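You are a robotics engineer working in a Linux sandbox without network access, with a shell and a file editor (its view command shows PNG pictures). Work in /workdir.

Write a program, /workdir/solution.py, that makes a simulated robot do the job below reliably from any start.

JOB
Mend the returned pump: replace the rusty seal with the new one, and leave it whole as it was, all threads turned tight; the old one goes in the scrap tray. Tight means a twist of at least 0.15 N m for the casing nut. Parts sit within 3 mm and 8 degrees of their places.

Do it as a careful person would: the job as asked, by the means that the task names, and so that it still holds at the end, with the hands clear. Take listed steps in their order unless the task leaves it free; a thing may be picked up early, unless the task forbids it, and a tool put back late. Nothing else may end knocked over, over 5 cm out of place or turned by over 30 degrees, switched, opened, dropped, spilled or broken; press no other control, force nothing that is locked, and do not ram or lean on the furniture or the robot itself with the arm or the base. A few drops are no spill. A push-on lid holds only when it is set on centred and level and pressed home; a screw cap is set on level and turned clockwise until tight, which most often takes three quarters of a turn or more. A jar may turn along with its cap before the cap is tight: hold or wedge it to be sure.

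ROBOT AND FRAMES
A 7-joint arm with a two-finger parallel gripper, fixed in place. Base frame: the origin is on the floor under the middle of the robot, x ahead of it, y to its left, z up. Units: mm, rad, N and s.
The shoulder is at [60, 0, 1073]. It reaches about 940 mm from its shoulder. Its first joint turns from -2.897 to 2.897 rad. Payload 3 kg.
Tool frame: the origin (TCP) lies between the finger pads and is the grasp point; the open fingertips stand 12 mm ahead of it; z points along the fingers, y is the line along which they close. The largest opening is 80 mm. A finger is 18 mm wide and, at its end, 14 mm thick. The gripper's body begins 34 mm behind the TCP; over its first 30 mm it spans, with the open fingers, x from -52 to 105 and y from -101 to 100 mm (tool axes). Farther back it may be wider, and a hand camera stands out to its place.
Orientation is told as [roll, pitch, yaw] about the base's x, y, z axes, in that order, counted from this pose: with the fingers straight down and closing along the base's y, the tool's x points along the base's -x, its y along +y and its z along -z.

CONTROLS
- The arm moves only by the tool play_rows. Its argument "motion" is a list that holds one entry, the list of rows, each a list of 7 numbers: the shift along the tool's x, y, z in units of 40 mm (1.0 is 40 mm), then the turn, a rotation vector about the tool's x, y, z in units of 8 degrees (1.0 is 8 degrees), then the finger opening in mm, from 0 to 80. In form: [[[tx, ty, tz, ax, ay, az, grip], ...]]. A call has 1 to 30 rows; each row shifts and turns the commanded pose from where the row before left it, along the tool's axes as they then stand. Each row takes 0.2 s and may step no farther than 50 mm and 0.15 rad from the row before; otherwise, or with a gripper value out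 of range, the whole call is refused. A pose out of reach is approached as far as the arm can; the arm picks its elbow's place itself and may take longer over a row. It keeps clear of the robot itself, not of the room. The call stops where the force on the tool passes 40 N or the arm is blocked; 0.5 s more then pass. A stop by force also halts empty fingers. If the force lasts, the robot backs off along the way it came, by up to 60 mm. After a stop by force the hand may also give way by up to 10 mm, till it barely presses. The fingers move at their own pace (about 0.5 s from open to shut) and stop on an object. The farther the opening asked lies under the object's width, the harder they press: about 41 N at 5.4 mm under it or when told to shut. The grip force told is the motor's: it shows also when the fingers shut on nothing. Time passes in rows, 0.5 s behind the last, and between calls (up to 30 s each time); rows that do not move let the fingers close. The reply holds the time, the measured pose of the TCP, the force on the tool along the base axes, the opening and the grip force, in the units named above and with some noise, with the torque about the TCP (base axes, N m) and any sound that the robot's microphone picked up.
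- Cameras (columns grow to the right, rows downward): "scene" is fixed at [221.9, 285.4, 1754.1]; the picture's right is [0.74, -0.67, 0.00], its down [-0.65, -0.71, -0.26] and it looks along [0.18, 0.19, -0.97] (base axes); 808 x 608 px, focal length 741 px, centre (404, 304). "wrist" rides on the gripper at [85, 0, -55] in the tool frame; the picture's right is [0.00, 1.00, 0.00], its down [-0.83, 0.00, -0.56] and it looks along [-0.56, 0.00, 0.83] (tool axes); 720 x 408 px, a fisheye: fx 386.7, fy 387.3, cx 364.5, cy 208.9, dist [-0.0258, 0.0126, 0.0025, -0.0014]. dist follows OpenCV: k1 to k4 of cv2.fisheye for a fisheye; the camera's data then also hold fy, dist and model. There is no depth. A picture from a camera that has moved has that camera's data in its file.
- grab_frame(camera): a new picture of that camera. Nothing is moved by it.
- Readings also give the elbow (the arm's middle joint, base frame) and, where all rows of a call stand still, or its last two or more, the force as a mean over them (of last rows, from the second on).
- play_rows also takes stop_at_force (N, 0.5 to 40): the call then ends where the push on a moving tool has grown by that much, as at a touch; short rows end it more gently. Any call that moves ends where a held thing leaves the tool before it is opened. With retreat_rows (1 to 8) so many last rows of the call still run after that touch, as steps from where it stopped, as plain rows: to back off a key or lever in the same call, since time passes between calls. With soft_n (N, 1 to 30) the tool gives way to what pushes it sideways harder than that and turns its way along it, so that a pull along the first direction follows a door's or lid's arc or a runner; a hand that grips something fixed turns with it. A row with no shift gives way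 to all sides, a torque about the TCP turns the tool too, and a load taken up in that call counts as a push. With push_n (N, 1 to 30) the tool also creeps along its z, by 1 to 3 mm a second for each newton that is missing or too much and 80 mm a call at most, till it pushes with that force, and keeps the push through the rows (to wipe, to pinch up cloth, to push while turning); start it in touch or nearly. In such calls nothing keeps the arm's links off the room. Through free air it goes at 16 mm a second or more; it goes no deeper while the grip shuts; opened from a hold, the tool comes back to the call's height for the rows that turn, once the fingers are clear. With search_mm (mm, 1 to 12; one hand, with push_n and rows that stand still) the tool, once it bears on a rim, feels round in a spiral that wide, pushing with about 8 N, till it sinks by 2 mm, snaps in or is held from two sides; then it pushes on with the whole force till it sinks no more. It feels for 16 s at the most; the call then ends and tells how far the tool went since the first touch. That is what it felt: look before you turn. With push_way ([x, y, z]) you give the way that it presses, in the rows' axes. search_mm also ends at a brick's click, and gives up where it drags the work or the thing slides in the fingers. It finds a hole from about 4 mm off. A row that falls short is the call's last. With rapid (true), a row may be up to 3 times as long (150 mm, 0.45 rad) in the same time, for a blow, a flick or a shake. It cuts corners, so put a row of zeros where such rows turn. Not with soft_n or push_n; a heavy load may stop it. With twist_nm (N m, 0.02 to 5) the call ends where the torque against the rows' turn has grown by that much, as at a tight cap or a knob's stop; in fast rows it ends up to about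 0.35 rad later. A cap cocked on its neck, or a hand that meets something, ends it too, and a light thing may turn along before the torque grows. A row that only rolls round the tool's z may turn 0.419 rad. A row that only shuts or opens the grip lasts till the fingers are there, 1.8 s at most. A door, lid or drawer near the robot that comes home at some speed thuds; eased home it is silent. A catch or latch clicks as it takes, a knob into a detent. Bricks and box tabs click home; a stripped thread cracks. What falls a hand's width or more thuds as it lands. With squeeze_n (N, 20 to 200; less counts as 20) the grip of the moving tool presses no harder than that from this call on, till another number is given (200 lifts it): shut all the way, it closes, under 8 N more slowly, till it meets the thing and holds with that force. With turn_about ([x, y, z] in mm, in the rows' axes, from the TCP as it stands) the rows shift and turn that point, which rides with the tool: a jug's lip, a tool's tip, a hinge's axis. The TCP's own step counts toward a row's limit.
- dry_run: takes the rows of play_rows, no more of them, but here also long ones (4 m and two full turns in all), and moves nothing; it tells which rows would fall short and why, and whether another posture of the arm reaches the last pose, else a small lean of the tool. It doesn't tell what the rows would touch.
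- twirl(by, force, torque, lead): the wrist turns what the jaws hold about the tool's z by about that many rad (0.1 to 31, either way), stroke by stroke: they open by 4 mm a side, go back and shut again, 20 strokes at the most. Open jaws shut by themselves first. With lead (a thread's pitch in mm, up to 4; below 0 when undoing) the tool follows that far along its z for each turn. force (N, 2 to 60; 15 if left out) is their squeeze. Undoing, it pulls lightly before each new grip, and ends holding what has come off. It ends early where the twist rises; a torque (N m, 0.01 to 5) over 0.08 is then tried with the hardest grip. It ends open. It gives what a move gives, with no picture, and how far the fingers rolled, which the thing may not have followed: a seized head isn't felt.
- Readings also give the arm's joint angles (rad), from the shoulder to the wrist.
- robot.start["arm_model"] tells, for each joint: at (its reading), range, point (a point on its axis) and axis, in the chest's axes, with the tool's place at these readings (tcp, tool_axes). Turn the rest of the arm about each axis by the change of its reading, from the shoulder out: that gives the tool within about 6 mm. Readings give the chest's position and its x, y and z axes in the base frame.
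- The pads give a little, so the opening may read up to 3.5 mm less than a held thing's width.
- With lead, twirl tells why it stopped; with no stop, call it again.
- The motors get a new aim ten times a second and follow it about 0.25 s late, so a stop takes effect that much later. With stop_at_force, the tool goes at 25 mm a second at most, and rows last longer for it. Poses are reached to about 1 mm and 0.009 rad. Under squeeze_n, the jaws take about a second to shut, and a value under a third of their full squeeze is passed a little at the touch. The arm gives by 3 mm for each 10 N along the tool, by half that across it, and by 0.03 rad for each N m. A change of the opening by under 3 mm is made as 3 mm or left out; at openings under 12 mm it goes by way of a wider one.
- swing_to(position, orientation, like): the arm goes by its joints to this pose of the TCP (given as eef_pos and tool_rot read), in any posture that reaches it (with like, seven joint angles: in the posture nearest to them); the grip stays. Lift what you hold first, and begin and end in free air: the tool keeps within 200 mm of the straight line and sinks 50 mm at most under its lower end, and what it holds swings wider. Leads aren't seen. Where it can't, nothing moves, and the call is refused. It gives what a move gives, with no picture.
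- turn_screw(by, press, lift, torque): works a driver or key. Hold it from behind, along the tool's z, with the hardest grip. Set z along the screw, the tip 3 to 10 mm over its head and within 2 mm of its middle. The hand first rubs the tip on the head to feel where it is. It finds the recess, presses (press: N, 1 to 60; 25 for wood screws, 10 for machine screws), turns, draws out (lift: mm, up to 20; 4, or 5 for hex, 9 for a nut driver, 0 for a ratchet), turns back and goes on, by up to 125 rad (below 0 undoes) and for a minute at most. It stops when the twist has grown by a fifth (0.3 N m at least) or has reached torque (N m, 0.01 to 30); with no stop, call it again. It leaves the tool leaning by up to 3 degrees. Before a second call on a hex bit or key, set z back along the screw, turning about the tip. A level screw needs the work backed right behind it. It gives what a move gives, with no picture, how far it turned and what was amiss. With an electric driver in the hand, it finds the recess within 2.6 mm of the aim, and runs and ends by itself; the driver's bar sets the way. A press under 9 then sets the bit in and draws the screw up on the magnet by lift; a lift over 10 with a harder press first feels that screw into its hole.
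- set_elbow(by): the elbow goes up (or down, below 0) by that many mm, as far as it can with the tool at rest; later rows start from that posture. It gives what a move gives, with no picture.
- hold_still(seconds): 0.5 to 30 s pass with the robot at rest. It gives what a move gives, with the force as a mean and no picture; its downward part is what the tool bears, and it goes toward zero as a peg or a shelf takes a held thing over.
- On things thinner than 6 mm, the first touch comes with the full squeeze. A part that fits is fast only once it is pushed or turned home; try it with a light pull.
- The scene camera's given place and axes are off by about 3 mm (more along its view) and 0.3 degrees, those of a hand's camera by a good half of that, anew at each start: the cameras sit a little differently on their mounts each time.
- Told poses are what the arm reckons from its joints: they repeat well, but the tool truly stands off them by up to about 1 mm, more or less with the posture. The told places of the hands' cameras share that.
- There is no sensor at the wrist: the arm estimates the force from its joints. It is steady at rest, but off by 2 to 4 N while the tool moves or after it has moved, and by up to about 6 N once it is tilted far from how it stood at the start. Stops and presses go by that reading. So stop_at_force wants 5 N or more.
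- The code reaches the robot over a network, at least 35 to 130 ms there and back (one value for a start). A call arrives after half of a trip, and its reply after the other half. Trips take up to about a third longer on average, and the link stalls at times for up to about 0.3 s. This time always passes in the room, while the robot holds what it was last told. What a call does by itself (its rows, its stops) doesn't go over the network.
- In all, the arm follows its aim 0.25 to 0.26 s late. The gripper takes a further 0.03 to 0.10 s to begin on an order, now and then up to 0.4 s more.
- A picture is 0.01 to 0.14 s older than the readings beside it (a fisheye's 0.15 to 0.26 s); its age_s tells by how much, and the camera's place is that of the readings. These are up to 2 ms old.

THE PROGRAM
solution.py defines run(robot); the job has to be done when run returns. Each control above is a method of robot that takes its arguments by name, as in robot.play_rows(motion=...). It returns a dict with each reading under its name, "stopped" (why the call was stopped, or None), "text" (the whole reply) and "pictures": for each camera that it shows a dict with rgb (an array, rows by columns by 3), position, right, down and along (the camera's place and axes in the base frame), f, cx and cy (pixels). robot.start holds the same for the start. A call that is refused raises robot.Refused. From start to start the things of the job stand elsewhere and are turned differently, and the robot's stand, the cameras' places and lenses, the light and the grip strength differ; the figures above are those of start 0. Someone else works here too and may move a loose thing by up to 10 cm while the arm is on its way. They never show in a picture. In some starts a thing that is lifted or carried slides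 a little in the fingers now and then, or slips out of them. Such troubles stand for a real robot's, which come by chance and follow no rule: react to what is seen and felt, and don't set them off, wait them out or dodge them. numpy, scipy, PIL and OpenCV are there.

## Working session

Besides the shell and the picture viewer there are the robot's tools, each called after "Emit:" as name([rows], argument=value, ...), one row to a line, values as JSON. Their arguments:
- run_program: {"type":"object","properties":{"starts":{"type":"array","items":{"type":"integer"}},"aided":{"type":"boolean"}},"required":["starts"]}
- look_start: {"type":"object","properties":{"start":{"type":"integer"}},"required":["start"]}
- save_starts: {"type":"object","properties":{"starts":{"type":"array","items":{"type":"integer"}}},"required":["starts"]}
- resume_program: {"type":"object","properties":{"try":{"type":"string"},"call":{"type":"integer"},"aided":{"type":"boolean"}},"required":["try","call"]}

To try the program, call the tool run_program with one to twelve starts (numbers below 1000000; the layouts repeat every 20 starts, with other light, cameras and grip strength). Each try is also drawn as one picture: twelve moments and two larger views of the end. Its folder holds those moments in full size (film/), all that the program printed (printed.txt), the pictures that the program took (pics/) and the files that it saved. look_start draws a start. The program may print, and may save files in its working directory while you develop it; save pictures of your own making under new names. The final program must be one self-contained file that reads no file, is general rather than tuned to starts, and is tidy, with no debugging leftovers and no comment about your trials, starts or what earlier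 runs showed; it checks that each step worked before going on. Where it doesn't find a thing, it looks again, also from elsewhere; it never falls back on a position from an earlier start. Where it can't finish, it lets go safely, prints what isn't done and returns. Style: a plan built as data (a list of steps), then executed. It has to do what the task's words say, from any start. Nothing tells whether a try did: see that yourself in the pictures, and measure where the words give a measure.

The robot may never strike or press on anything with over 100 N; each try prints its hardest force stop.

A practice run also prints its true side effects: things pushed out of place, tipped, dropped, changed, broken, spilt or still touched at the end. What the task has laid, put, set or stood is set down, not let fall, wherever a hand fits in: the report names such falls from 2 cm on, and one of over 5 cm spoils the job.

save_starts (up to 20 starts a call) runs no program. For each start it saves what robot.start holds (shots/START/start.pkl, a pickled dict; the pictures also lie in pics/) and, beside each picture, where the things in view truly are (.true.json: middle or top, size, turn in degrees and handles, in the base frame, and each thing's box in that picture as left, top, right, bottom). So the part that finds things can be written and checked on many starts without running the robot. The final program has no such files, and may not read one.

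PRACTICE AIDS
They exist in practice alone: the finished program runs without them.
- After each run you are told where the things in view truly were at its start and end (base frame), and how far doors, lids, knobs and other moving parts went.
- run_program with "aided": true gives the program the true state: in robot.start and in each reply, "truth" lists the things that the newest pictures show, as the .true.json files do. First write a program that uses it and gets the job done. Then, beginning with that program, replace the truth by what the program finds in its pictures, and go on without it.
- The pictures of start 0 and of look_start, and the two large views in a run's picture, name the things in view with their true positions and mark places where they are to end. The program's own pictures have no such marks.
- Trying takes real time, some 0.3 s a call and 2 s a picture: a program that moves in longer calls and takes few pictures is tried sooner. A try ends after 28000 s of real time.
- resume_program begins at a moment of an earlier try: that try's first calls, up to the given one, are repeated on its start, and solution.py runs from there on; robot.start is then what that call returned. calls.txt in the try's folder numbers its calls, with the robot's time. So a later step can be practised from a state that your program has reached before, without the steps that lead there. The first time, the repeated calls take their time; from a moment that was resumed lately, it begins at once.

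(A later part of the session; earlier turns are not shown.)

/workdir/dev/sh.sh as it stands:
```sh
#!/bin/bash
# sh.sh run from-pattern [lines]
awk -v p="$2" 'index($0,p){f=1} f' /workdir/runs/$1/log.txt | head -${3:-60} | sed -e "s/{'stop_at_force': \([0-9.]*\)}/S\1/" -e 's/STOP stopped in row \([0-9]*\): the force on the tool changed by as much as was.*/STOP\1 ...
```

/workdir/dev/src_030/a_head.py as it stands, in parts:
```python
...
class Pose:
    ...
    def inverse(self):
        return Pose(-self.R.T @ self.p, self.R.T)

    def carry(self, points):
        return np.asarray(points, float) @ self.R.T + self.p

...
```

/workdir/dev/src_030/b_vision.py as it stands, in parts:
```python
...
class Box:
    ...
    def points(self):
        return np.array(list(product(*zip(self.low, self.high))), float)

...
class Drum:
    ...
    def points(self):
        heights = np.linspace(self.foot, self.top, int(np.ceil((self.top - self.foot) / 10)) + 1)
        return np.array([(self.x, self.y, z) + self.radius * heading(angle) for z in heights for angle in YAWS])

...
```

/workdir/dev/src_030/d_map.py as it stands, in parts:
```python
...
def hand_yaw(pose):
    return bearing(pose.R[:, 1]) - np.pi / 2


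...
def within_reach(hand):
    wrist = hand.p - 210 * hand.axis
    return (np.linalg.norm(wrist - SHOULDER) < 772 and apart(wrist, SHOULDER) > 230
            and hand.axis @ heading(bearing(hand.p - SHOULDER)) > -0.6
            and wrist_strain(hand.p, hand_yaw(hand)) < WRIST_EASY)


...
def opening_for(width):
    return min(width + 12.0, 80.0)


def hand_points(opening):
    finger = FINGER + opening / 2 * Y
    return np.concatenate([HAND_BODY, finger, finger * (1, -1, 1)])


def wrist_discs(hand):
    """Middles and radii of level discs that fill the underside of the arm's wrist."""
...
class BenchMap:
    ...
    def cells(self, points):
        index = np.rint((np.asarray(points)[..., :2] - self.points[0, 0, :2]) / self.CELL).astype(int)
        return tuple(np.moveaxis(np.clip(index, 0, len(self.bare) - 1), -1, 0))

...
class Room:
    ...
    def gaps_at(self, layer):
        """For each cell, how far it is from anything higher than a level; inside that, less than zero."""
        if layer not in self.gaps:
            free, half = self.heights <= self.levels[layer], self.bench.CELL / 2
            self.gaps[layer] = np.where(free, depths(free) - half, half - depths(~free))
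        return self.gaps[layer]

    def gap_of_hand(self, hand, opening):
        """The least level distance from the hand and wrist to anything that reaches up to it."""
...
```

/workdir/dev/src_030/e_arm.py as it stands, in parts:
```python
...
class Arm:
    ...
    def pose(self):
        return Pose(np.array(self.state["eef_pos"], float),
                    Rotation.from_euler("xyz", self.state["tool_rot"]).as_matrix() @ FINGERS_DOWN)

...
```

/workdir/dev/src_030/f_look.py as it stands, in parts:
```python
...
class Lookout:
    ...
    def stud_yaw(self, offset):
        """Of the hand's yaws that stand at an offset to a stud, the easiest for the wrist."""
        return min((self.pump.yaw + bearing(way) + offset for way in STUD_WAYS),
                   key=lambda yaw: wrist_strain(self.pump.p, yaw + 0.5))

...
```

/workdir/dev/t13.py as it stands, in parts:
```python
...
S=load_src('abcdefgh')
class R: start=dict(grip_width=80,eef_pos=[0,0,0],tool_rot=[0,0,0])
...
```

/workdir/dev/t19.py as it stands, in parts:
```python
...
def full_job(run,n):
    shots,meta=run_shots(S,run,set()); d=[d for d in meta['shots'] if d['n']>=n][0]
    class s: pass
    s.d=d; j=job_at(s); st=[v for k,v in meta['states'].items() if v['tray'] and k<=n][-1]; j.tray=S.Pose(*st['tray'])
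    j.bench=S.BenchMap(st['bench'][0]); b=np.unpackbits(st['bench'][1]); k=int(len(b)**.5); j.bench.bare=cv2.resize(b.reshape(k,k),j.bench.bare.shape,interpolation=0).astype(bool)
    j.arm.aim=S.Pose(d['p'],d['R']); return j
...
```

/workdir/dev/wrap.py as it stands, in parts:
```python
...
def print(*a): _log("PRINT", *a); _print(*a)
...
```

Emit:
run_program(starts=[20,30,34,36,38,39,23,27], aided=true)

```text
start 20: the program ran to its end; ended at 4609 s after 2421 calls; force stops 0; side effects: none; picture: runs/030_start20/film.png
truly, at the start (base frame, mm): new seal middle [388.0, 747.0, 747.0], turned 158.0 degrees; casing cover middle [390.0, 475.0, 862.0], turned -45.0 degrees; casing nut middle [416.0, 501.0, 883.0], turned -45.0 degrees; casing nut middle [335.0, 479.0, 883.0], turned -45.0 degrees; casing nut middle [394.0, 420.0, 883.0], turned -45.0 degrees; scrap top [601.0, 403.0, 744.0], turned -45.0 degrees; returned pump middle [382.0, 467.0, 818.0], turned -45.0 degrees; scrap tray middle [601.0, 403.0, 754.0], turned -45.0 degrees
truly, at the end (base frame, mm): new seal middle [388.0, 747.0, 747.0], turned 158.0 degrees; casing cover middle [390.0, 475.0, 862.0], turned -45.0 degrees; casing nut middle [416.0, 501.0, 889.0], turned 171.0 degrees; casing nut middle [335.0, 479.0, 883.0], turned -45.0 degrees; casing nut middle [394.0, 420.0, 883.0], turned -45.0 degrees; scrap top [601.0, 403.0, 744.0], turned -45.0 degrees; returned pump middle [382.0, 467.0, 818.0], turned -45.0 degrees; scrap tray middle [601.0, 403.0, 754.0], turned -45.0 degrees; seal change leaflet middle [680.0, 691.0, 873.0], turned -46.0 degrees
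take_off nut 1: the part slipped out of the fingers
take_off nut 1: the nut 1 is nowhere to be seen
take_off nut 1: the nut 1 is nowhere to be seen
take_off nut 1: the nut 1 is nowhere to be seen
take_off nut 1: the nut 1 is nowhere to be seen
take_off nut 1: the nut 1 is nowhere to be seen
take_off nut 1: the nut 1 is nowhere to be seen
take_off nut 1: the nut 1 is nowhere to be seen
Not done: take_off nut 1; take_off nut 2; take_off nut 3; take_off cover; take_off clip; take_off impeller; scrap rusty seal; fit_on_shaft new seal; fit_on_shaft impeller; fit_on_shaft clip; fit_cover cover; screw_on nut 1; screw_on nut 2; screw_on nut 3; withdraw

start 30: the program ran to its end; ended at 451 s after 331 calls; force stops 0; side effects: none; picture: runs/030_start30/film.png
truly, at the start (base frame, mm): new seal middle [441.0, 515.0, 747.0], turned -131.0 degrees; casing cover middle [567.0, 439.0, 862.0], turned -45.0 degrees; casing nut middle [593.0, 465.0, 883.0], turned -45.0 degrees; casing nut middle [512.0, 444.0, 883.0], turned -45.0 degrees; casing nut middle [571.0, 385.0, 883.0], turned -45.0 degrees; scrap top [778.0, 368.0, 744.0], turned -45.0 degrees; returned pump middle [559.0, 431.0, 818.0], turned -45.0 degrees
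truly, at the end (base frame, mm): new seal middle [441.0, 515.0, 747.0], turned -131.0 degrees; casing cover middle [567.0, 440.0, 862.0], turned -45.0 degrees; casing nut middle [421.0, 905.0, 751.0], turned 69.0 degrees; casing nut middle [512.0, 444.0, 883.0], turned -45.0 degrees; casing nut middle [571.0, 385.0, 883.0], turned -45.0 degrees; scrap top [778.0, 368.0, 744.0], turned -45.0 degrees; returned pump middle [559.0, 431.0, 818.0], turned -45.0 degrees; scrap tray middle [778.0, 368.0, 754.0], turned -45.0 degrees
take_off nut 1: the part slipped out of the fingers
take_off nut 1: the hand did not get to its place
take_off nut 1: the hand did not get to its place
take_off nut 1: the hand did not get to its place
take_off nut 1: the hand did not get to its place
take_off nut 1: the hand did not get to its place
take_off nut 1: the hand did not get to its place
take_off nut 1: the hand did not get to its place
Not done: take_off nut 1; take_off nut 2; take_off nut 3; take_off cover; take_off clip; take_off impeller; scrap rusty seal; fit_on_shaft new seal; fit_on_shaft impeller; fit_on_shaft clip; fit_cover cover; screw_on nut 1; screw_on nut 2; screw_on nut 3; withdraw

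start 34: the program ran to its end; ended at 738 s after 379 calls; force stops 0; side effects: rp worn was dropped, not set down; rusty seal was let fall 19 cm into its place; picture: runs/030_start34/film.png
truly, at the start (base frame, mm): new seal middle [427.0, 752.0, 747.0], turned -132.0 degrees; casing cover middle [425.0, 510.0, 862.0], turned -45.0 degrees; casing nut middle [451.0, 536.0, 883.0], turned -45.0 degrees; casing nut middle [371.0, 514.0, 883.0], turned -45.0 degrees; casing nut middle [430.0, 456.0, 883.0], turned -45.0 degrees; scrap top [489.0, 650.0, 744.0], turned -20.0 degrees
truly, at the end (base frame, mm): new seal middle [427.0, 752.0, 747.0], turned -132.0 degrees; vaned impeller middle [250.0, 660.0, 745.0], turned -45.0 degrees; casing cover middle [532.0, 317.0, 772.0], turned -45.0 degrees; impeller clip middle [325.0, 622.0, 746.0], turned 15.0 degrees; casing nut middle [562.0, 460.0, 747.0], turned 151.0 degrees; casing nut middle [275.0, 560.0, 747.0], turned 49.0 degrees; casing nut middle [450.0, 416.0, 747.0], turned 134.0 degrees; rusty seal middle [434.0, 592.0, 746.0], turned -120.0 degrees; scrap top [489.0, 650.0, 744.0], turned -20.0 degrees; returned pump middle [417.0, 502.0, 818.0], turned -45.0 degrees; scrap tray middle [489.0, 650.0, 754.0], turned -20.0 degrees; seal change leaflet middle [647.0, 808.0, 873.0], turned -45.0 degrees
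take_off nut 2: the part slipped out of the fingers
take_off nut 3: the part slipped out of the fingers
take_off cover: the part slipped out of the fingers
scrap rusty seal: the part slipped out of the fingers
scrap rusty seal: there is no room for the hand at the rusty seal
scrap rusty seal: there is no room for the hand at the rusty seal
scrap rusty seal: there is no room for the hand at the rusty seal
scrap rusty seal: there is no room for the hand at the rusty seal
scrap rusty seal: there is no room for the hand at the rusty seal
scrap rusty seal: there is no room for the hand at the rusty seal
scrap rusty seal: there is no room for the hand at the rusty seal
Not done: scrap rusty seal; fit_on_shaft new seal; fit_on_shaft impeller; fit_on_shaft clip; fit_cover cover; screw_on nut 1; screw_on nut 2; screw_on nut 3; withdraw

start 36: the program ran to its end; ended at 6266 s after 3205 calls; force stops 0; side effects: none; picture: runs/030_start36/film.png
truly, at the start (base frame, mm): new seal middle [626.0, 346.0, 747.0], turned -123.0 degrees; casing cover middle [461.0, 404.0, 862.0], turned -45.0 degrees; casing nut middle [486.0, 430.0, 883.0], turned -45.0 degrees; casing nut middle [406.0, 408.0, 883.0], turned -45.0 degrees; casing nut middle [465.0, 350.0, 883.0], turned -45.0 degrees; scrap top [535.0, 539.0, 744.0], turned 30.0 degrees; returned pump middle [453.0, 396.0, 818.0], turned -45.0 degrees
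truly, at the end (base frame, mm): casing cover middle [461.0, 405.0, 862.0], turned -44.0 degrees; casing nut middle [486.0, 431.0, 883.0], turned 114.0 degrees; casing nut middle [362.0, 511.0, 751.0], turned -77.0 degrees; casing nut middle [494.0, 284.0, 747.0], turned 128.0 degrees; rusty seal middle [535.0, 541.0, 751.0], turned -44.0 degrees; scrap top [535.0, 539.0, 744.0], turned 30.0 degrees; returned pump middle [453.0, 397.0, 818.0], turned -44.0 degrees; scrap tray middle [535.0, 539.0, 754.0], turned 30.0 degrees; seal change leaflet middle [681.0, 666.0, 873.0], turned -46.0 degrees
take_off nut 2: the part slipped out of the fingers
take_off nut 3: the part slipped out of the fingers
take_off clip: the part slipped out of the fingers
take_off clip: the part slipped out of the fingers
fit_on_shaft new seal: the part slipped out of the fingers
fit_on_shaft impeller: the part slipped out of the fingers
fit_on_shaft clip: the part slipped out of the fingers
fit_cover cover: the part slipped out of the fingers
fit_cover cover: the part slipped out of the fingers
fit_cover cover: the part slipped out of the fingers
screw_on nut 1: the part slipped out of the fingers
screw_on nut 1: the part slipped out of the fingers
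screw_on nut 2: the nut 2 is nowhere to be seen
screw_on nut 2: the nut 2 is nowhere to be seen
screw_on nut 2: the nut 2 is nowhere to be seen
screw_on nut 2: the nut 2 is nowhere to be seen
screw_on nut 2: the nut 2 is nowhere to be seen
screw_on nut 2: the nut 2 is nowhere to be seen
screw_on nut 2: the nut 2 is nowhere to be seen
screw_on nut 2: the nut 2 is nowhere to be seen
Not done: screw_on nut 2; screw_on nut 3; withdraw

start 38: the program ran to its end; ended at 1513 s after 801 calls; force stops 0; side effects: none; picture: runs/030_start38/film.png
truly, at the start (base frame, mm): new seal middle [594.0, 559.0, 747.0], turned -13.0 degrees; casing cover middle [425.0, 510.0, 862.0], turned -45.0 degrees; casing nut middle [451.0, 536.0, 883.0], turned -45.0 degrees; casing nut middle [371.0, 514.0, 883.0], turned -45.0 degrees; casing nut middle [430.0, 456.0, 883.0], turned -45.0 degrees; scrap top [636.0, 438.0, 744.0], turned -45.0 degrees; returned pump middle [417.0, 502.0, 818.0], turned -45.0 degrees
truly, at the end (base frame, mm): casing cover middle [426.0, 511.0, 862.0], turned -45.0 degrees; casing nut middle [452.0, 537.0, 883.0], turned -152.0 degrees; casing nut middle [371.0, 515.0, 883.0], turned 156.0 degrees; casing nut middle [431.0, 456.0, 883.0], turned 177.0 degrees; rusty seal middle [637.0, 439.0, 751.0], turned -89.0 degrees; scrap top [636.0, 438.0, 744.0], turned -45.0 degrees; returned pump middle [418.0, 503.0, 818.0], turned -44.0 degrees; scrap tray middle [636.0, 438.0, 754.0], turned -45.0 degrees; seal change leaflet middle [731.0, 710.0, 873.0], turned -43.0 degrees
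take_off nut 1: the part slipped out of the fingers
take_off nut 2: the part slipped out of the fingers
take_off cover: the part slipped out of the fingers
take_off clip: the part slipped out of the fingers
take_off clip: the part slipped out of the fingers
fit_on_shaft new seal: the part slipped out of the fingers
fit_on_shaft clip: the part slipped out of the fingers
screw_on nut 2: the part slipped out of the fingers
The pump has its new seal and is closed tight.

start 39: the program ran to its end; ended at 1255 s after 654 calls; force stops 0; side effects: none; picture: runs/030_start39/film.png
truly, at the start (base frame, mm): new seal middle [238.0, 534.0, 747.0], turned 18.0 degrees; casing cover middle [425.0, 440.0, 862.0], turned -45.0 degrees; casing nut middle [451.0, 465.0, 883.0], turned -45.0 degrees; casing nut middle [371.0, 444.0, 883.0], turned -45.0 degrees; casing nut middle [429.0, 385.0, 883.0], turned -45.0 degrees; scrap top [636.0, 368.0, 744.0], turned -45.0 degrees; returned pump middle [417.0, 431.0, 818.0], turned -45.0 degrees; scrap tray middle [636.0, 368.0, 754.0], turned -45.0 degrees
truly, at the end (base frame, mm): casing cover middle [426.0, 440.0, 862.0], turned -46.0 degrees; casing nut middle [452.0, 465.0, 883.0], turned 106.0 degrees; casing nut middle [371.0, 445.0, 883.0], turned 151.0 degrees; casing nut middle [429.0, 385.0, 883.0], turned -150.0 degrees; rusty seal middle [637.0, 368.0, 751.0], turned -75.0 degrees; scrap top [636.0, 368.0, 744.0], turned -45.0 degrees; returned pump middle [418.0, 432.0, 818.0], turned -46.0 degrees; seal change leaflet middle [532.0, 711.0, 873.0], turned -29.0 degrees; scrap tray middle [636.0, 368.0, 754.0], turned -45.0 degrees
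take_off cover: the part slipped out of the fingers
fit_on_shaft clip: the part slipped out of the fingers
fit_cover cover: the part slipped out of the fingers
screw_on nut 1: the part slipped out of the fingers
The pump has its new seal and is closed tight.

start 23: the program ran to its end; ended at 3980 s after 2119 calls; force stops 0; side effects: none; picture: runs/030_start23/film.png
truly, at the start (base frame, mm): new seal middle [326.0, 397.0, 747.0], turned 131.0 degrees; casing cover middle [461.0, 404.0, 862.0], turned -45.0 degrees; casing nut middle [486.0, 430.0, 883.0], turned -45.0 degrees; casing nut middle [406.0, 408.0, 883.0], turned -45.0 degrees; casing nut middle [465.0, 350.0, 883.0], turned -45.0 degrees; scrap top [672.0, 332.0, 744.0], turned -45.0 degrees; returned pump middle [453.0, 396.0, 818.0], turned -45.0 degrees
truly, at the end (base frame, mm): new seal middle [326.0, 397.0, 747.0], turned 131.0 degrees; casing cover middle [460.0, 404.0, 862.0], turned -45.0 degrees; casing nut middle [560.0, 504.0, 747.0], turned 166.0 degrees; casing nut middle [117.0, 876.0, 751.0], turned -73.0 degrees; casing nut middle [465.0, 350.0, 883.0], turned -45.0 degrees; scrap top [672.0, 332.0, 744.0], turned -45.0 degrees; returned pump middle [452.0, 396.0, 818.0], turned -45.0 degrees; scrap tray middle [672.0, 332.0, 754.0], turned -45.0 degrees; seal change leaflet middle [625.0, 720.0, 873.0], turned -37.0 degrees
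take_off nut 2: the part slipped out of the fingers
take_off nut 2: the nut 2 is nowhere to be seen
take_off nut 2: the nut 2 is nowhere to be seen
take_off nut 2: the nut 2 is nowhere to be seen
take_off nut 2: the nut 2 is nowhere to be seen
take_off nut 2: the nut 2 is nowhere to be seen
take_off nut 2: the nut 2 is nowhere to be seen
take_off nut 2: the nut 2 is nowhere to be seen
Not done: take_off nut 2; take_off nut 3; take_off cover; take_off clip; take_off impeller; scrap rusty seal; fit_on_shaft new seal; fit_on_shaft impeller; fit_on_shaft clip; fit_cover cover; screw_on nut 1; screw_on nut 2; screw_on nut 3; withdraw

start 27: the program ran to its end; ended at 859 s after 438 calls; force stops 0; side effects: none; picture: runs/030_start27/film.png
truly, at the start (base frame, mm): new seal middle [278.0, 444.0, 747.0], turned 109.0 degrees; casing cover middle [390.0, 475.0, 862.0], turned -45.0 degrees; casing nut middle [416.0, 501.0, 883.0], turned -45.0 degrees; casing nut middle [335.0, 479.0, 883.0], turned -45.0 degrees; casing nut middle [394.0, 420.0, 883.0], turned -45.0 degrees; scrap top [601.0, 403.0, 744.0], turned -45.0 degrees
truly, at the end (base frame, mm): new seal middle [302.0, 408.0, 753.0], turned 18.0 degrees; vaned impeller middle [502.0, 263.0, 745.0], turned -45.0 degrees; casing cover middle [323.0, 669.0, 772.0], turned -46.0 degrees; impeller clip middle [502.0, 349.0, 746.0], turned 44.0 degrees; casing nut middle [527.0, 513.0, 747.0], turned 128.0 degrees; casing nut middle [237.0, 526.0, 747.0], turned -72.0 degrees; casing nut middle [439.0, 324.0, 747.0], turned 81.0 degrees; rusty seal middle [602.0, 404.0, 751.0], turned -3.0 degrees; scrap top [601.0, 403.0, 744.0], turned -45.0 degrees; returned pump middle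 [382.0, 467.0, 818.0], turned -46.0 degrees; scrap tray middle [601.0, 403.0, 754.0], turned -45.0 degrees
take_off impeller: the part slipped out of the fingers
scrap rusty seal: the part slipped out of the fingers
fit_on_shaft new seal: the hand touched something on its way down
fit_on_shaft new seal: the hand touched something on its way down
fit_on_shaft new seal: the hand touched something on its way down
fit_on_shaft new seal: the hand touched something on its way down
fit_on_shaft new seal: the hand touched something on its way down
fit_on_shaft new seal: the hand touched something on its way down
fit_on_shaft new seal: the jaws shut to 0.0 mm instead of 25 mm
fit_on_shaft new seal: there is no room for the hand at the new seal
Not done: fit_on_shaft new seal; fit_on_shaft impeller; fit_on_shaft clip; fit_cover cover; screw_on nut 1; screw_on nut 2; screw_on nut 3; withdraw
```

```bash
cd /workdir/dev && ./sh.sh 030_start27 "STEP ('fit_on_shaft', 'new seal')" 34 200; echo; ./sh.sh 027_start7 "STEP ('fit_on_shaft', 'new seal')" 22 200
```

```text
STEP ('fit_on_shaft', 'new seal') call 259 real 513
  #260 rows4  p[602.2,404.1,1000.2] a[0.1,-0.2,0.2] r[0.003,0.0,0.527] F[-0.5,0.5,-0.3] m-0.02 w80.0/0.0 e1300  
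  #261 rows16  p[274.6,450.6,999.6] a[-0.1,1.1,-0.4] r[-0.009,1.007,2.075] F[2.2,0.6,2.5] m0.18 w80.0/0.2 e1302  
  #262 rows4  p[275.4,450.6,823.2] a[0.7,1.1,-1.6] r[-0.001,1.005,2.079] F[1.5,0.5,-0.9] m0.26 w80.0/0.0 e1215  
  #263 rows1  p[275.5,450.3,823.6] a[0.6,0.5,-0.7] r[0.0,1.005,2.079] F[1.6,-0.1,0.1] m0.24 w37.5/0.0 e1216  
  FIT examine pics[265] p[277.28,444.42,740.88] d[0.16,0.26,0.08] yaw-0.01 tilt0.0 met0.88 
 <examine=1.00 new seal loose [277.28,444.42,740.88] tilt0.0 | new seal:[278,444,747]/y109/t0
  #266 rows1  p[274.6,450.3,825.0] a[0.6,0.0,0.1] r[0.0,1.005,2.079] F[1.3,-0.3,0.8] m0.2 w37.5/0.1 e1216  
  #267 rows4 S10 p[274.3,451.0,786.6] a[0.3,0.7,-0.3] r[0.009,0.998,2.095] F[2.0,1.0,-0.8] m0.18 w37.5/0.0 e1195  
  #268 rows2 S10 p[274.6,450.8,771.8] a[0.6,0.5,-0.1] r[0.009,0.998,2.095] F[3.2,0.1,1.6] m0.17 w37.5/0.1 e1185  
  #269 rows3 S10 p[274.6,450.2,769.3] a[0.6,-0.1,4.4] r[0.004,0.991,2.089] F[1.4,-0.9,1.2] m0.44 w37.5/0.0 e1185 STOP3
PRINT fit_on_shaft new seal: the hand touched something on its way down
  #270 rows1  p[274.6,450.2,769.5] a[0.0,0.0,0.2] r[-0.005,0.997,2.08] F[0.8,-1.2,2.4] m0.49 w49.6/0.2 e1185  
  #271 rows5  p[272.4,450.5,955.4] a[-2.2,0.3,0.6] r[-0.005,0.997,2.08] F[3.5,-0.9,-0.2] m0.15 w49.6/0.1 e1289  
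  #272 rows2  p[272.1,451.7,1013.5] a[-1.8,1.4,-0.2] r[-0.005,0.997,2.08] F[3.6,0.2,0.6] m0.0 w49.6/0.0 e1309  
  #273 rows12  p[275.7,445.5,1014.2] a[-1.6,1.1,0.5] r[0.005,0.003,2.876] F[-0.2,-0.1,-1.7] m-0.01 w49.6/0.0 e1331  
  #274 rows2  p[276.4,444.5,954.8] a[-0.9,0.1,0.1] r[0.0,0.007,2.883] F[-1.3,2.5,-2.1] m0.15 w49.6/0.0 e1325  
  #275 rows1  p[276.8,444.8,954.5] a[-0.2,0.4,-0.3] r[0.0,0.007,2.883] F[-1.0,2.7,-1.2] m0.14 w79.4/0.2 e1325  
  #276 rows4 S10 p[277.0,444.3,819.4] a[-0.3,-0.1,-0.3] r[0.0,0.007,2.883] F[-1.1,0.0,0.3] m0.14 w79.4/0.0 e1279  
  #279 rows4  p[277.3,445.0,954.6] a[0.1,0.6,-0.2] r[-0.002,0.007,2.883] F[-0.3,0.3,-1.8] m-0.07 w79.4/0.0 e1330  
  #280 rows17  p[277.4,444.2,954.2] a[0.1,-0.2,-0.6] r[0.002,0.007,0.778] F[-0.1,-0.5,-1.8] m0.04 w79.4/0.0 e1385  
  #281 rows3 S10 p[277.2,444.5,819.1] a[-0.1,0.1,-0.6] r[0.003,-0.002,0.783] F[0.0,-0.9,-0.1] m0.03 w79.4/0.1 e1324  
  FIT lying_pose pics[278, 283] p[277.51,443.74,740.74] d[0.61,-0.3,0.03] yaw-0.02 tilt0.8 met0.74 
  FIT lying_pose pics[278, 283] p[285.22,452.21,751.77] d[-1.32,0.09,-1.43] yaw-47.95 tilt79.6 met0.37 
  FIT lying_pose pics[278, 283] p[283.2,433.19,753.3] d[-0.33,-0.11,0.1] yaw-156.11 tilt81.9 met0.24 
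  FIT lying_pose pics[278, 283] p[289.79,446.45,751.3] d[-0.13,0.59,-1.9] yaw-79.39 tilt84.9 met0.28 
  FIT lying_pose pics[278, 283] p[277.56,443.6,754.56] d[0.65,-0.45,-0.14] yaw179.93 tilt178.1 met0.52 
 <identify=1.00 new seal loose [277.51,443.74,740.74] tilt0.0 | new seal:[278,444,747]/y109/t0
 <find new seal loose [277.51,443.74,740.74] tilt0.0 | new seal:[278,444,747]/y109/t0
  #284 rows5  p[277.3,444.3,999.5] a[0.0,-0.1,-0.5] r[0.0,0.002,0.784] F[0.7,0.2,0.3] m-0.1 w79.4/0.2 e1386  
  #285 rows14  p[274.2,449.8,1000.0] a[-0.0,0.2,0.0] r[-0.002,1.002,2.082] F[2.7,0.7,0.7] m0.01 w79.4/0.1 e1299  
  #286 rows4  p[273.9,449.9,824.7] a[-0.3,0.3,-0.0] r[-0.004,1.002,2.079] F[2.2,-0.3,1.6] m0.15 w79.4/0.0 e1215  
  #287 rows1  p[273.9,449.7,824.6] a[-0.2,0.0,-0.1] r[-0.003,1.0,2.081] F[3.0,-0.2,1.4] m0.12 w36.6/0.0 e1215  
  FIT examine pics[289] p[277.2,444.12,740.83] d[-0.11,-0.12,0.09] yaw-0.02 tilt0.0 met0.81 

STEP ('fit_on_shaft', 'new seal') call 208 real 366
  #209 rows8  p[276.0,443.0,940.8] a[-0.4,-1.2,0.8] r[0.003,-0.201,0.0] F[-1.8,0.1,0.2] m0.03 w36.7/0.2 e1388  
  #210 rows3  p[276.4,443.9,815.9] a[0.0,-0.3,0.7] r[0.002,-0.197,0.002] F[-2.0,0.0,0.7] m0.07 w36.7/0.1 e1338  
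  #211 rows1  p[276.1,443.1,815.9] a[-0.3,-1.0,0.5] r[0.002,-0.196,0.002] F[-2.7,0.0,1.2] m-0.04 w36.7/0.1 e1338  
  FIT examine pics[213] p[277.42,444.05,740.84] d[-0.26,-0.13,0.1] yaw-0.01 tilt2.5 met0.77 
 <examine=1.00 new seal bench [277.42,444.05,740.84] tilt2.5 | new seal:[278,444,747]/y109/t0
  #214 rows1  p[276.1,443.2,815.9] a[0.2,-0.6,0.6] r[0.002,-0.196,0.002] F[-2.7,-0.1,1.1] m-0.04 w36.7/0.1 e1338  
  #215 rows4 S10 p[274.9,443.3,776.8] a[-1.0,-0.5,-0.5] r[0.002,-0.196,0.002] F[-1.7,0.4,1.2] m-0.18 w36.7/0.0 e1315  
  #216 rows2 S10 p[275.8,443.9,763.0] a[-0.1,0.1,0.7] r[0.002,-0.196,0.002] F[-2.9,-0.4,1.4] m-0.1 w36.7/0.1 e1306  
  #217 rows3 S10 p[275.6,443.8,755.1] a[-0.3,-0.0,-0.2] r[-0.005,-0.202,0.003] F[-0.4,0.2,1.8] m0.0 w36.7/0.1 e1301  
  #218 rows1  p[275.6,443.8,755.2] a[-0.2,-0.0,-0.0] r[-0.005,-0.202,0.003] F[-0.2,0.1,2.2] m0.04 w23.8/32.6 e1301  
 <take new seal hand [1.09,0.31,14.44] tilt12.9 | new seal:[278,444,747]/y109/t0
  #219 rows1  p[275.7,443.9,780.5] a[-0.1,0.1,0.3] r[-0.005,-0.201,0.003] F[-2.2,-0.2,-0.1] m0.04 w23.8/33.1 e1318  
  #220 rows4  p[276.0,443.9,940.4] a[0.2,0.1,0.4] r[-0.005,-0.201,0.003] F[-2.1,0.4,-1.2] m-0.12 w23.8/33.3 e1388  
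  #221 rows6  p[488.3,286.9,939.5] a[0.3,-0.2,-0.5] r[-0.004,-0.201,0.005] F[-0.9,-1.1,0.3] m-0.11 w23.8/32.9 e1385  
  #222 rows4  p[488.5,287.2,795.1] a[0.5,0.1,-0.8] r[-0.002,-0.201,0.005] F[-2.6,1.0,1.2] m-0.12 w23.8/33.0 e1324  
  #223 rows3 S10 p[487.6,287.8,769.6] a[-0.4,0.7,-0.3] r[-0.003,-0.201,0.005] F[-1.7,-0.2,0.8] m-0.06 w23.8/32.9 e1309  
  #224 rows14 S6 p[489.0,287.4,755.4] a[1.0,0.3,3.5] r[-0.003,-0.201,0.005] F[-1.6,0.2,2.0] m0.0 w23.8/32.7 e1299 STOP13
  #225 rows1  p[489.0,287.3,755.4] a[0.0,-0.1,0.0] r[0.003,-0.194,0.003] F[-1.6,0.7,1.0] m0.04 w36.7/0.2 e1299  
 <release new seal bench [490.81,287.68,741.04] tilt2.6 | new seal:[491,288,747]/y109/t0
  #226 rows1  p[488.4,287.0,794.0] a[-0.6,-0.4,-0.4] r[0.003,-0.196,0.003] F[-1.4,1.1,0.3] m-0.11 w36.7/0.1 e1324  
  #227 rows4  p[488.5,286.8,939.6] a[-0.3,-0.5,-0.4] r[0.005,-0.192,0.003] F[-0.7,-0.7,-0.3] m-0.06 w36.7/0.0 e1385  
```

```bash
cd /workdir/dev && ./sh.sh 030_start20 "INJECT" 14 220; echo; grep -n "nut 2" ../runs/030_start36/log.txt | grep -v "^.*PRINT" | cut -c1-220 | head -24
```

```text
INJECT nut 1 at [50.0,35.0,200.0]
  #62 rows4  p[463.6,505.9,940.0] a[0.2,0.4,0.0] r[0.0,0.004,-2.567] F[-0.4,0.2,1.0] m0.05 w0.0/34.1 e1321  
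PRINT take_off nut 1: the part slipped out of the fingers
  #63 rows1  p[463.4,505.7,952.3] a[-0.2,-0.2,-0.4] r[0.0,0.004,-2.567] F[0.8,-0.3,1.3] m-0.11 w0.0/34.9 e1325  
  #64 rows3  p[463.7,506.0,1070.0] a[0.2,0.2,0.0] r[0.0,0.004,-2.567] F[1.0,-0.5,1.6] m0.11 w0.0/35.1 e1348  
  #65 rows22  p[438.1,473.5,1071.0] a[-0.1,0.1,1.0] r[0.002,0.358,0.894] F[-0.6,-0.9,3.1] m0.08 w0.0/34.8 e1327  
  #68 rows8  p[423.7,552.4,952.5] a[-0.7,0.3,-0.2] r[0.002,0.002,1.831] F[-0.3,-2.1,1.3] m-0.17 w0.0/34.8 e1317  
  #69 rows1  p[423.8,552.4,952.5] a[-0.4,0.2,-0.1] r[0.002,0.002,1.832] F[-0.3,-2.4,1.2] m-0.1 w80.0/0.1 e1317  
  #70 rows2 S10 p[424.3,552.0,863.7] a[-0.1,-0.1,-0.1] r[0.002,0.002,1.832] F[-0.4,-0.8,0.5] m0.07 w80.0/0.1 e1285  
  #73 rows2  p[424.4,551.5,952.4] a[0.0,-0.6,-0.2] r[0.002,0.002,1.832] F[-1.0,-0.7,-1.7] m0.01 w80.0/0.1 e1317  
  #74 rows9  p[425.0,552.2,953.2] a[0.6,0.1,0.6] r[0.003,-0.002,0.787] F[0.3,0.1,0.1] m-0.11 w80.0/0.0 e1319  
  #75 rows2 S10 p[424.6,551.9,864.0] a[0.2,-0.2,0.2] r[0.003,0.0,0.791] F[0.1,-0.3,0.7] m0.14 w80.0/0.1 e1288  
  FIT lying_pose pics[72, 77] p[412.95,537.96,739.93] d[-1.04,-2.31,-0.09] yaw-0.00 tilt0.2 met0.01 
  FIT lying_pose pics[72, 77] p[425.0,536.32,750.88] d[-0.36,-0.78,-0.24] yaw111.10 tilt90.3 met0.02 

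58:STEP ('take_off', 'nut 2') call 66 real 160
63: <height_on_pump=-0.12 nut 2 pump  | casing nut:[597,440,747]/y103/t0 casing nut:[406,408,883]/y-45/t0 casing nut:[465,350,883]/y-45/t0 returned pump:[453,396,818]/y-45/t0
82: <take nut 2 hand [1.09,0.43,13.91] tilt0.2 | casing nut:[597,440,747]/y103/t0 casing nut:[406,408,892]/y162/t1 casing nut:[465,350,883]/y-45/t0 returned pump:[452,396,818]/y-45/t0
91: <height_on_pump nut 2 lost [369.74,424.29,925.98] tilt0.1 | casing nut:[597,440,747]/y103/t0 casing nut:[382,435,751]/y146/t90 casing nut:[465,350,883]/y-45/t0 returned pump:[452,396,818]/y-45/t0
105: <identify=1.00 nut 2 loose [378.96,429.67,751.36] tilt88.3 | casing nut:[597,440,747]/y103/t0 casing nut:[382,435,751]/y146/t90 casing nut:[465,350,883]/y-45/t0 returned pump:[452,396,818]/y-45/t0
106: <find nut 2 loose [378.96,429.67,751.36] tilt88.3 | casing nut:[597,440,747]/y103/t0 casing nut:[382,435,751]/y146/t90 casing nut:[465,350,883]/y-45/t0 returned pump:[452,396,818]/y-45/t0
112: <examine=1.00 nut 2 loose [378.26,430.37,751.31] tilt88.3 | casing nut:[597,440,747]/y103/t0 casing nut:[382,435,751]/y146/t90 casing nut:[465,350,883]/y-45/t0 returned pump:[452,396,818]/y-45/t0
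118: <take nut 2 hand [-4.44,-7.03,10.75] tilt88.2 | casing nut:[597,440,747]/y103/t0 casing nut:[383,436,751]/y148/t90 casing nut:[465,350,883]/y-45/t0 returned pump:[452,396,818]/y-45/t0
126: <release nut 2 loose [367.2,517.96,752.25] tilt89.7 | casing nut:[597,440,747]/y103/t0 casing nut:[362,511,751]/y-77/t90 casing nut:[465,350,883]/y-45/t0 returned pump:[452,396,818]/y-45/t0
931:STEP ('screw_on', 'nut 2') call 734 real 1383
943: <identify=0.00 nut 2 lost [367.2,517.96,752.25] tilt89.7 | casing nut:[486,431,883]/y114/t0 casing nut:[362,511,751]/y-77/t90 casing nut:[494,284,747]/y128/t0 returned pump:[453,397,818]/y-44/t0
956: <identify=0.00 nut 2 lost [367.2,517.96,752.25] tilt89.7 | casing nut:[486,431,883]/y114/t0 casing nut:[362,511,751]/y-77/t90 casing nut:[494,284,747]/y128/t0 returned pump:[453,397,818]/y-44/t0
968: <identify=0.00 nut 2 lost [367.2,517.96,752.25] tilt89.7 | casing nut:[486,431,883]/y114/t0 casing nut:[362,511,751]/y-77/t90 casing nut:[494,284,747]/y128/t0 returned pump:[453,397,818]/y-44/t0
980: <identify=0.00 nut 2 lost [367.2,517.96,752.25] tilt89.7 | casing nut:[486,431,883]/y114/t0 casing nut:[362,511,751]/y-77/t90 casing nut:[494,284,747]/y128/t0 returned pump:[453,397,818]/y-44/t0
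998: <identify=0.00 nut 2 lost [367.2,517.96,752.25] tilt89.7 | casing nut:[486,431,883]/y114/t0 casing nut:[362,511,751]/y-77/t90 casing nut:[494,284,747]/y128/t0 returned pump:[453,397,818]/y-44/t0
1010: <identify=0.00 nut 2 lost [367.2,517.96,752.25] tilt89.7 | casing nut:[486,431,883]/y114/t0 casing nut:[362,511,751]/y-77/t90 casing nut:[494,284,747]/y128/t0 returned pump:[453,397,818]/y-44/t0
1022: <identify=0.00 nut 2 lost [367.2,517.96,752.25] tilt89.7 | casing nut:[486,431,883]/y114/t0 casing nut:[362,511,751]/y-77/t90 casing nut:[494,284,747]/y128/t0 returned pump:[453,397,818]/y-44/t0
1034: <identify=0.00 nut 2 lost [367.2,517.96,752.25] tilt89.7 | casing nut:[486,431,883]/y114/t0 casing nut:[362,511,751]/y-77/t90 casing nut:[494,284,747]/y128/t0 returned pump:[453,397,818]/y-44/t0
1046: <identify=0.00 nut 2 lost [367.2,517.96,752.25] tilt89.7 | casing nut:[486,431,883]/y114/t0 casing nut:[362,511,751]/y-77/t90 casing nut:[494,284,747]/y128/t0 returned pump:[453,397,818]/y-44/t0
1058: <identify=0.00 nut 2 lost [367.2,517.96,752.25] tilt89.7 | casing nut:[486,431,883]/y114/t0 casing nut:[362,511,751]/y-77/t90 casing nut:[494,284,747]/y128/t0 returned pump:[453,397,818]/y-44/t0
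1070: <identify=0.00 nut 2 lost [367.2,517.96,752.25] tilt89.7 | casing nut:[486,431,883]/y114/t0 casing nut:[362,511,751]/y-77/t90 casing nut:[494,284,747]/y128/t0 returned pump:[453,397,818]/y-44/t0
1082: <identify=0.00 nut 2 lost [367.2,517.96,752.25] tilt89.7 | casing nut:[486,431,883]/y114/t0 casing nut:[362,511,751]/y-77/t90 casing nut:[494,284,747]/y128/t0 returned pump:[453,397,818]/y-44/t0
1094: <identify=0.00 nut 2 lost [367.2,517.96,752.25] tilt89.7 | casing nut:[486,431,883]/y114/t0 casing nut:[362,511,751]/y-77/t90 casing nut:[494,284,747]/y128/t0 returned pump:[453,397,818]/y-44/t0
1106: <identify=0.00 nut 2 lost [367.2,517.96,752.25] tilt89.7 | casing nut:[486,431,883]/y114/t0 casing nut:[362,511,751]/y-77/t90 casing nut:[494,284,747]/y128/t0 returned pump:[453,397,818]/y-44/t0
```

```bash
cd /workdir/dev && cat > t21.py <<'EOF'
from t19 import *
def limiting(room,hand,opening):
    middles,radii=S.wrist_discs(hand); points=np.concatenate([middles,hand.carry(S.hand_points(opening))]); radii=np.pad(radii,(0,len(points)-len(radii)))
    layers=np.maximum(np.searchsorted(room.levels,points[:,2]-room.floor-1.0)-1,0); r,c=room.bench.cells(points)
    g=np.array([room.gaps_at(l)[a,b] for l,a,b in zip(layers,r,c)])-radii
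    k=np.argmin(g); return ('wrist' if k<len(middles) else 'hand',np.round(points[k]).tolist(),np.round(hand.inverse().carry(points[k])).tolist())
def options(j,name,n=8):
    p=j.parts[name]; room=j.room(without=p); kind=p.kind; fy=p.pose.yaw if kind is S.COVER else j.stud_yaw(np.pi)
    for opts in (S.grasps,S.cramped_grasps):
        best={}
        for cost,hand,width in opts(kind,p.pose,fy):
            if not S.within_reach(hand): continue
            g=room.gap_of_hand(hand,S.opening_for(width)); lean=round(np.pi-hand.tilt,2)*(1 if hand.R[2,0]>0 else -1)
            if lean not in best or g>best[lean][0]: best[lean]=(round(float(g),1),round(cost,1),round(S.hand_yaw(hand),2),limiting(room,hand,S.opening_for(width)))
        print(opts.__name__); [print('  ',k,*v) for k,v in best.items()]
if __name__=='__main__':
    j=full_job('030_start27',265); options(j,'new seal')
    room=j.room(without=j.parts['new seal'])
    cv2.imwrite('o.png',cv2.resize(np.clip(room.heights*4,0,255).astype(np.uint8)[::-1,::-1],None,fx=2,fy=2,interpolation=0))
EOF
python3 t21.py
```

```text
grasps
   -0.0 -4.3 0.9 -0.01 ('hand', [330.0, 443.0, 798.0], [-52.0, 0.0, -44.0])
   -0.2 -2.7 37.9 -0.01 ('wrist', [142.0, 383.0, 930.0], [97.0, -62.0, -195.0])
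   0.2 -5.8 33.4 -3.68 ('hand', [303.0, 467.0, 746.0], [9.0, -32.0, 12.0])
   -0.35 -11.2 58.1 -3.68 ('hand', [361.0, 488.0, 793.0], [31.0, -80.0, -50.0])
   0.35 1.2 59.6 -3.68 ('hand', [296.0, 471.0, 746.0], [0.0, -32.0, 12.0])
   -0.5 -30.1 82.9 -2.1 ('hand', [387.0, 471.0, 830.0], [31.0, 80.0, -100.0])
   0.55 -4.3 90.6 -3.94 ('hand', [303.0, 465.0, 747.0], [0.0, -33.0, 12.0])
   -0.6 -26.4 113.6 -2.1 ('hand', [377.0, 453.0, 788.0], [31.0, 80.0, -50.0])
   0.7 -2.3 114.6 -3.94 ('hand', [298.0, 469.0, 742.0], [-9.0, -32.0, 12.0])
   0.85 -2.3 138.2 -3.94 ('hand', [299.0, 468.0, 742.0], [-9.0, -32.0, 12.0])
   1.0 3.8 178.4 -4.2 ('hand', [243.0, 506.0, 745.0], [-52.0, 0.0, -44.0])
cramped_grasps
   -0.0 -1.2 2.5 -0.01 ('hand', [325.0, 443.0, 800.0], [-52.0, 0.0, -44.0])
   -0.2 1.2 3.4 -0.27 ('hand', [324.0, 477.0, 809.0], [-52.0, 45.0, -44.0])
   0.2 -2.3 3.4 -3.68 ('hand', [299.0, 469.0, 746.0], [9.0, -32.0, 12.0])
   -0.35 -11.2 2.0 -3.68 ('hand', [361.0, 488.0, 793.0], [31.0, -80.0, -50.0])
   0.35 2.6 4.5 -3.68 ('wrist', [123.0, 414.0, 925.0], [-46.0, 105.0, -196.0])
   -0.5 -27.3 5.6 -2.1 ('hand', [385.0, 467.0, 835.0], [21.0, 80.0, -100.0])
   0.55 -2.3 6.0 -3.94 ('hand', [299.0, 468.0, 747.0], [-0.0, -32.0, 12.0])
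   -0.6 -26.4 7.4 -2.1 ('hand', [377.0, 453.0, 788.0], [31.0, 80.0, -50.0])
   0.7 4.3 6.9 -3.94 ('hand', [290.0, 468.0, 742.0], [-9.0, -25.0, 12.0])
   0.85 -2.3 5.3 -3.94 ('hand', [299.0, 468.0, 742.0], [-9.0, -32.0, 12.0])
   1.0 7.8 12.8 -4.2 ('hand', [325.0, 494.0, 797.0], [17.0, -65.0, -34.0])
```

View /workdir/dev/o.png

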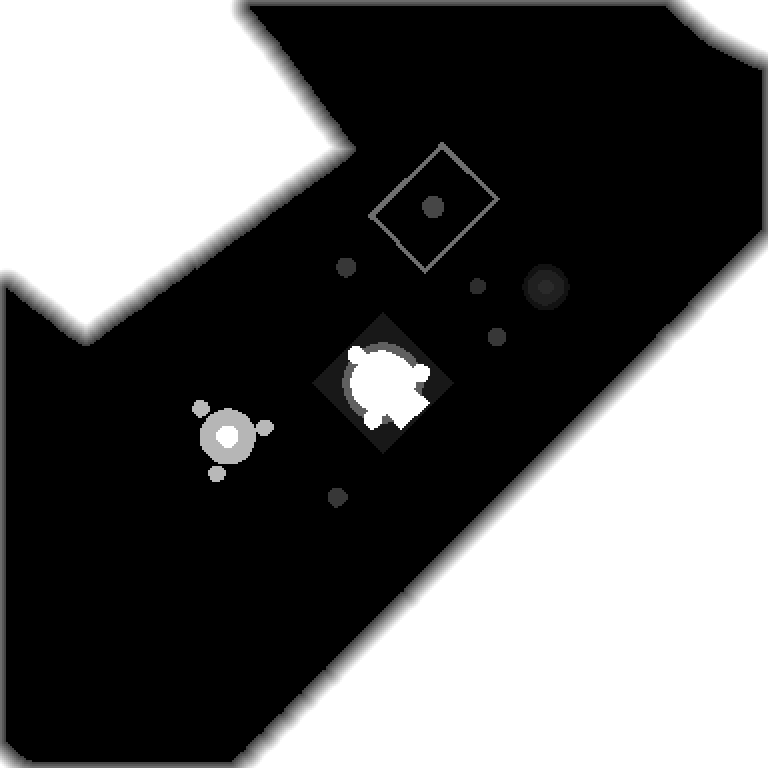

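```bash
cd /workdir/dev && sed -n 268,271p ../runs/030_start27/calls.txt | cut -c1-200; cat > /workdir/solution.py <<'EOF'
import numpy as np, pickle
from PIL import Image
def run(robot):
    s=robot.start
    print(s['eef_pos'],s['tool_rot'],s['joint angles'],s['elbow'],s['force'],s['moment'])
    print(s.get('arm_model'))
    for cam in ('scene','wrist'): robot.grab_frame(camera=cam)
EOF
python3 -c "
import pickle; d=pickle.load(open('/workdir/shots/7/start.pkl','rb')); print(d['arm_model'])"
```

```text
268 547.1 s play_rows
269 548.3 s play_rows
270 549.2 s play_rows
271 550.8 s play_rows
{'at': [0.50492, -0.19373, 0.00593, 2.08724, 0.00297, 1.24669, 0.50981], 'range': [[-2.86234, 2.86234], [-1.72788, 1.72788], [-2.86234, 2.86234], [0.10472, 3.03687], [-2.86234, 2.86234], [-0.57596, 3.12414], [-3.64774, 2.07694]], 'point': [[60.0, 0.0, 0.0], [60.0, 0.0, 0.0], [6.8, -29.4, 310.1], [77.4, 10.2, 326.0], [417.9, 200.9, 282.4], [417.9, 200.9, 282.4], [494.8, 244.1, 175.6]], 'axis': [[0.0, 0.0, 1.0], [-0.4837, 0.8752, 0.0], [-0.1685, -0.0931, 0.9813], [-0.4888, 0.8724, -0.0012], [0.8275, 0.4633, -0.3171], [-0.488, 0.8728, 0.0017], [0.0004, 0.0022, -1.0]], 'slides': [False, False, False, False, False, False, False], 'tcp': [494.8, 244.3, 75.6], 'tool_axes': [[-1.0, 0.0001, -0.0004], [0.0001, 1.0, 0.0022], [0.0004, 0.0022, -1.0]]}
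```

Emit:
resume_program(try="runs/030_start27", call=269)

```text
start 27: the program ran to its end; ended at 548 s after 2 calls; force stops 0; side effects: none; picture: runs/031_start27/film.png
truly, at the start (base frame, mm): new seal middle [278.0, 444.0, 747.0], turned 109.0 degrees; casing cover middle [390.0, 475.0, 862.0], turned -45.0 degrees; casing nut middle [416.0, 501.0, 883.0], turned -45.0 degrees; casing nut middle [335.0, 479.0, 883.0], turned -45.0 degrees; casing nut middle [394.0, 420.0, 883.0], turned -45.0 degrees; scrap top [601.0, 403.0, 744.0], turned -45.0 degrees
truly, at the end (base frame, mm): new seal middle [278.0, 444.0, 747.0], turned 109.0 degrees; vaned impeller middle [502.0, 263.0, 745.0], turned -45.0 degrees; casing cover middle [323.0, 669.0, 772.0], turned -46.0 degrees; impeller clip middle [502.0, 349.0, 746.0], turned 44.0 degrees; casing nut middle [527.0, 513.0, 747.0], turned 128.0 degrees; casing nut middle [439.0, 324.0, 747.0], turned 81.0 degrees; rusty seal middle [602.0, 404.0, 751.0], turned -3.0 degrees; scrap top [601.0, 403.0, 744.0], turned -45.0 degrees; returned pump middle [382.0, 467.0, 818.0], turned -46.0 degrees; scrap tray middle [601.0, 403.0, 754.0], turned -45.0 degrees; seal change leaflet middle [625.0, 722.0, 873.0], turned -54.0 degrees
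[274.7, 450.5, 769.4] [0.003, 0.992, 2.089] [0.709, 1.028, 0.761, 1.716, -1.08, 1.796, -0.115] [252.1, 239.2, 1184.9] [1.4, -0.9, 1.2] [0.18, -0.03, 0.44]
{'at': [0.03281, -0.30439, 0.01623, 2.37522, 0.00559, 1.07058, 0.04485], 'range': [[-2.86234, 2.86234], [-1.72788, 1.72788], [-2.86234, 2.86234], [0.10472, 3.03687], [-2.86234, 2.86234], [-0.57596, 3.12414], [-3.64774, 2.07694]], 'point': [[60.0, 0.0, 0.0], [60.0, 0.0, 0.0], [-34.6, -3.1, 301.5], [44.0, 0.8, 326.2], [420.1, 18.4, 214.4], [420.1, 18.4, 214.4], [508.0, 22.4, 107.5]], 'axis': [[0.0, 0.0, 1.0], [-0.0327, 0.9995, 0.0], [-0.2995, -0.0098, 0.9541], [-0.0482, 0.9988, -0.0049], [0.8766, 0.04, -0.4796], [-0.0456, 0.999, 0.0], [0.0001, 0.0, -1.0]], 'slides': [False, False, False, False, False, False, False], 'tcp': [508.0, 22.5, 7.5], 'tool_axes': [[-1.0, -0.0007, -0.0001], [-0.0007, 1.0, 0.0], [0.0001, 0.0, -1.0]]}
```

```bash
cd /workdir/dev && ls ../runs/031_start27 ../runs/031_start27/pics | head -20; cat > fk.py <<'EOF'
import numpy as np, pickle
from scipy.spatial.transform import Rotation as Ro
M=pickle.load(open('/workdir/shots/7/start.pkl','rb'))['arm_model']
def fk(q):
    P=np.array(M['point']+[M['tcp']]); A=np.array(M['axis']); T=np.array(M['tool_axes'])
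    for i in range(7):
        R=Ro.from_rotvec(A[i]/np.linalg.norm(A[i])*(q[i]-M['at'][i])).as_matrix()
        P[i+1:]=(P[i+1:]-P[i])@R.T+P[i]; A[i+1:]=A[i+1:]@R.T; T=T@R.T
    return P+[0,0,1073],A,T
if __name__=='__main__':
    P,A,T=fk([0.709, 1.028, 0.761, 1.716, -1.08, 1.796, -0.115]); print(np.round(P)); print(np.round(A,2)); print(np.round(T,2))
    from t19 import *
    h=S.Pose(P[-1],T.T); print(np.round(S.wrist_discs(h)[0][2::3]+15*S.UP))
EOF
python3 fk.py
```

```text
../runs/031_start27:
calls.txt
film
film.png
pics
printed.txt
solution.py

../runs/031_start27/pics:
314_scene.json
314_scene.png
315_wrist.json
315_wrist.png
[[  60.    0. 1073.]
 [  60.    0. 1073.]
 [ 265.  176. 1236.]
 [ 252.  239. 1185.]
 [ 204.  554.  956.]
 [ 204.  554.  956.]
 [ 233.  523.  824.]
 [ 274.  450.  769.]]
[[ 0.    0.    1.  ]
 [-0.65  0.76  0.  ]
 [ 0.65  0.56  0.52]
 [-0.74  0.32  0.59]
 [-0.26  0.68 -0.69]
 [-0.9  -0.43 -0.09]
 [ 0.41 -0.73 -0.55]]
[[ 0.27 -0.48  0.84]
 [-0.87 -0.49  0.  ]
 [ 0.41 -0.73 -0.55]]
[[188. 603. 884.]
 [ 94. 542. 895.]
 [151. 543. 936.]
 [207. 544. 978.]]
```

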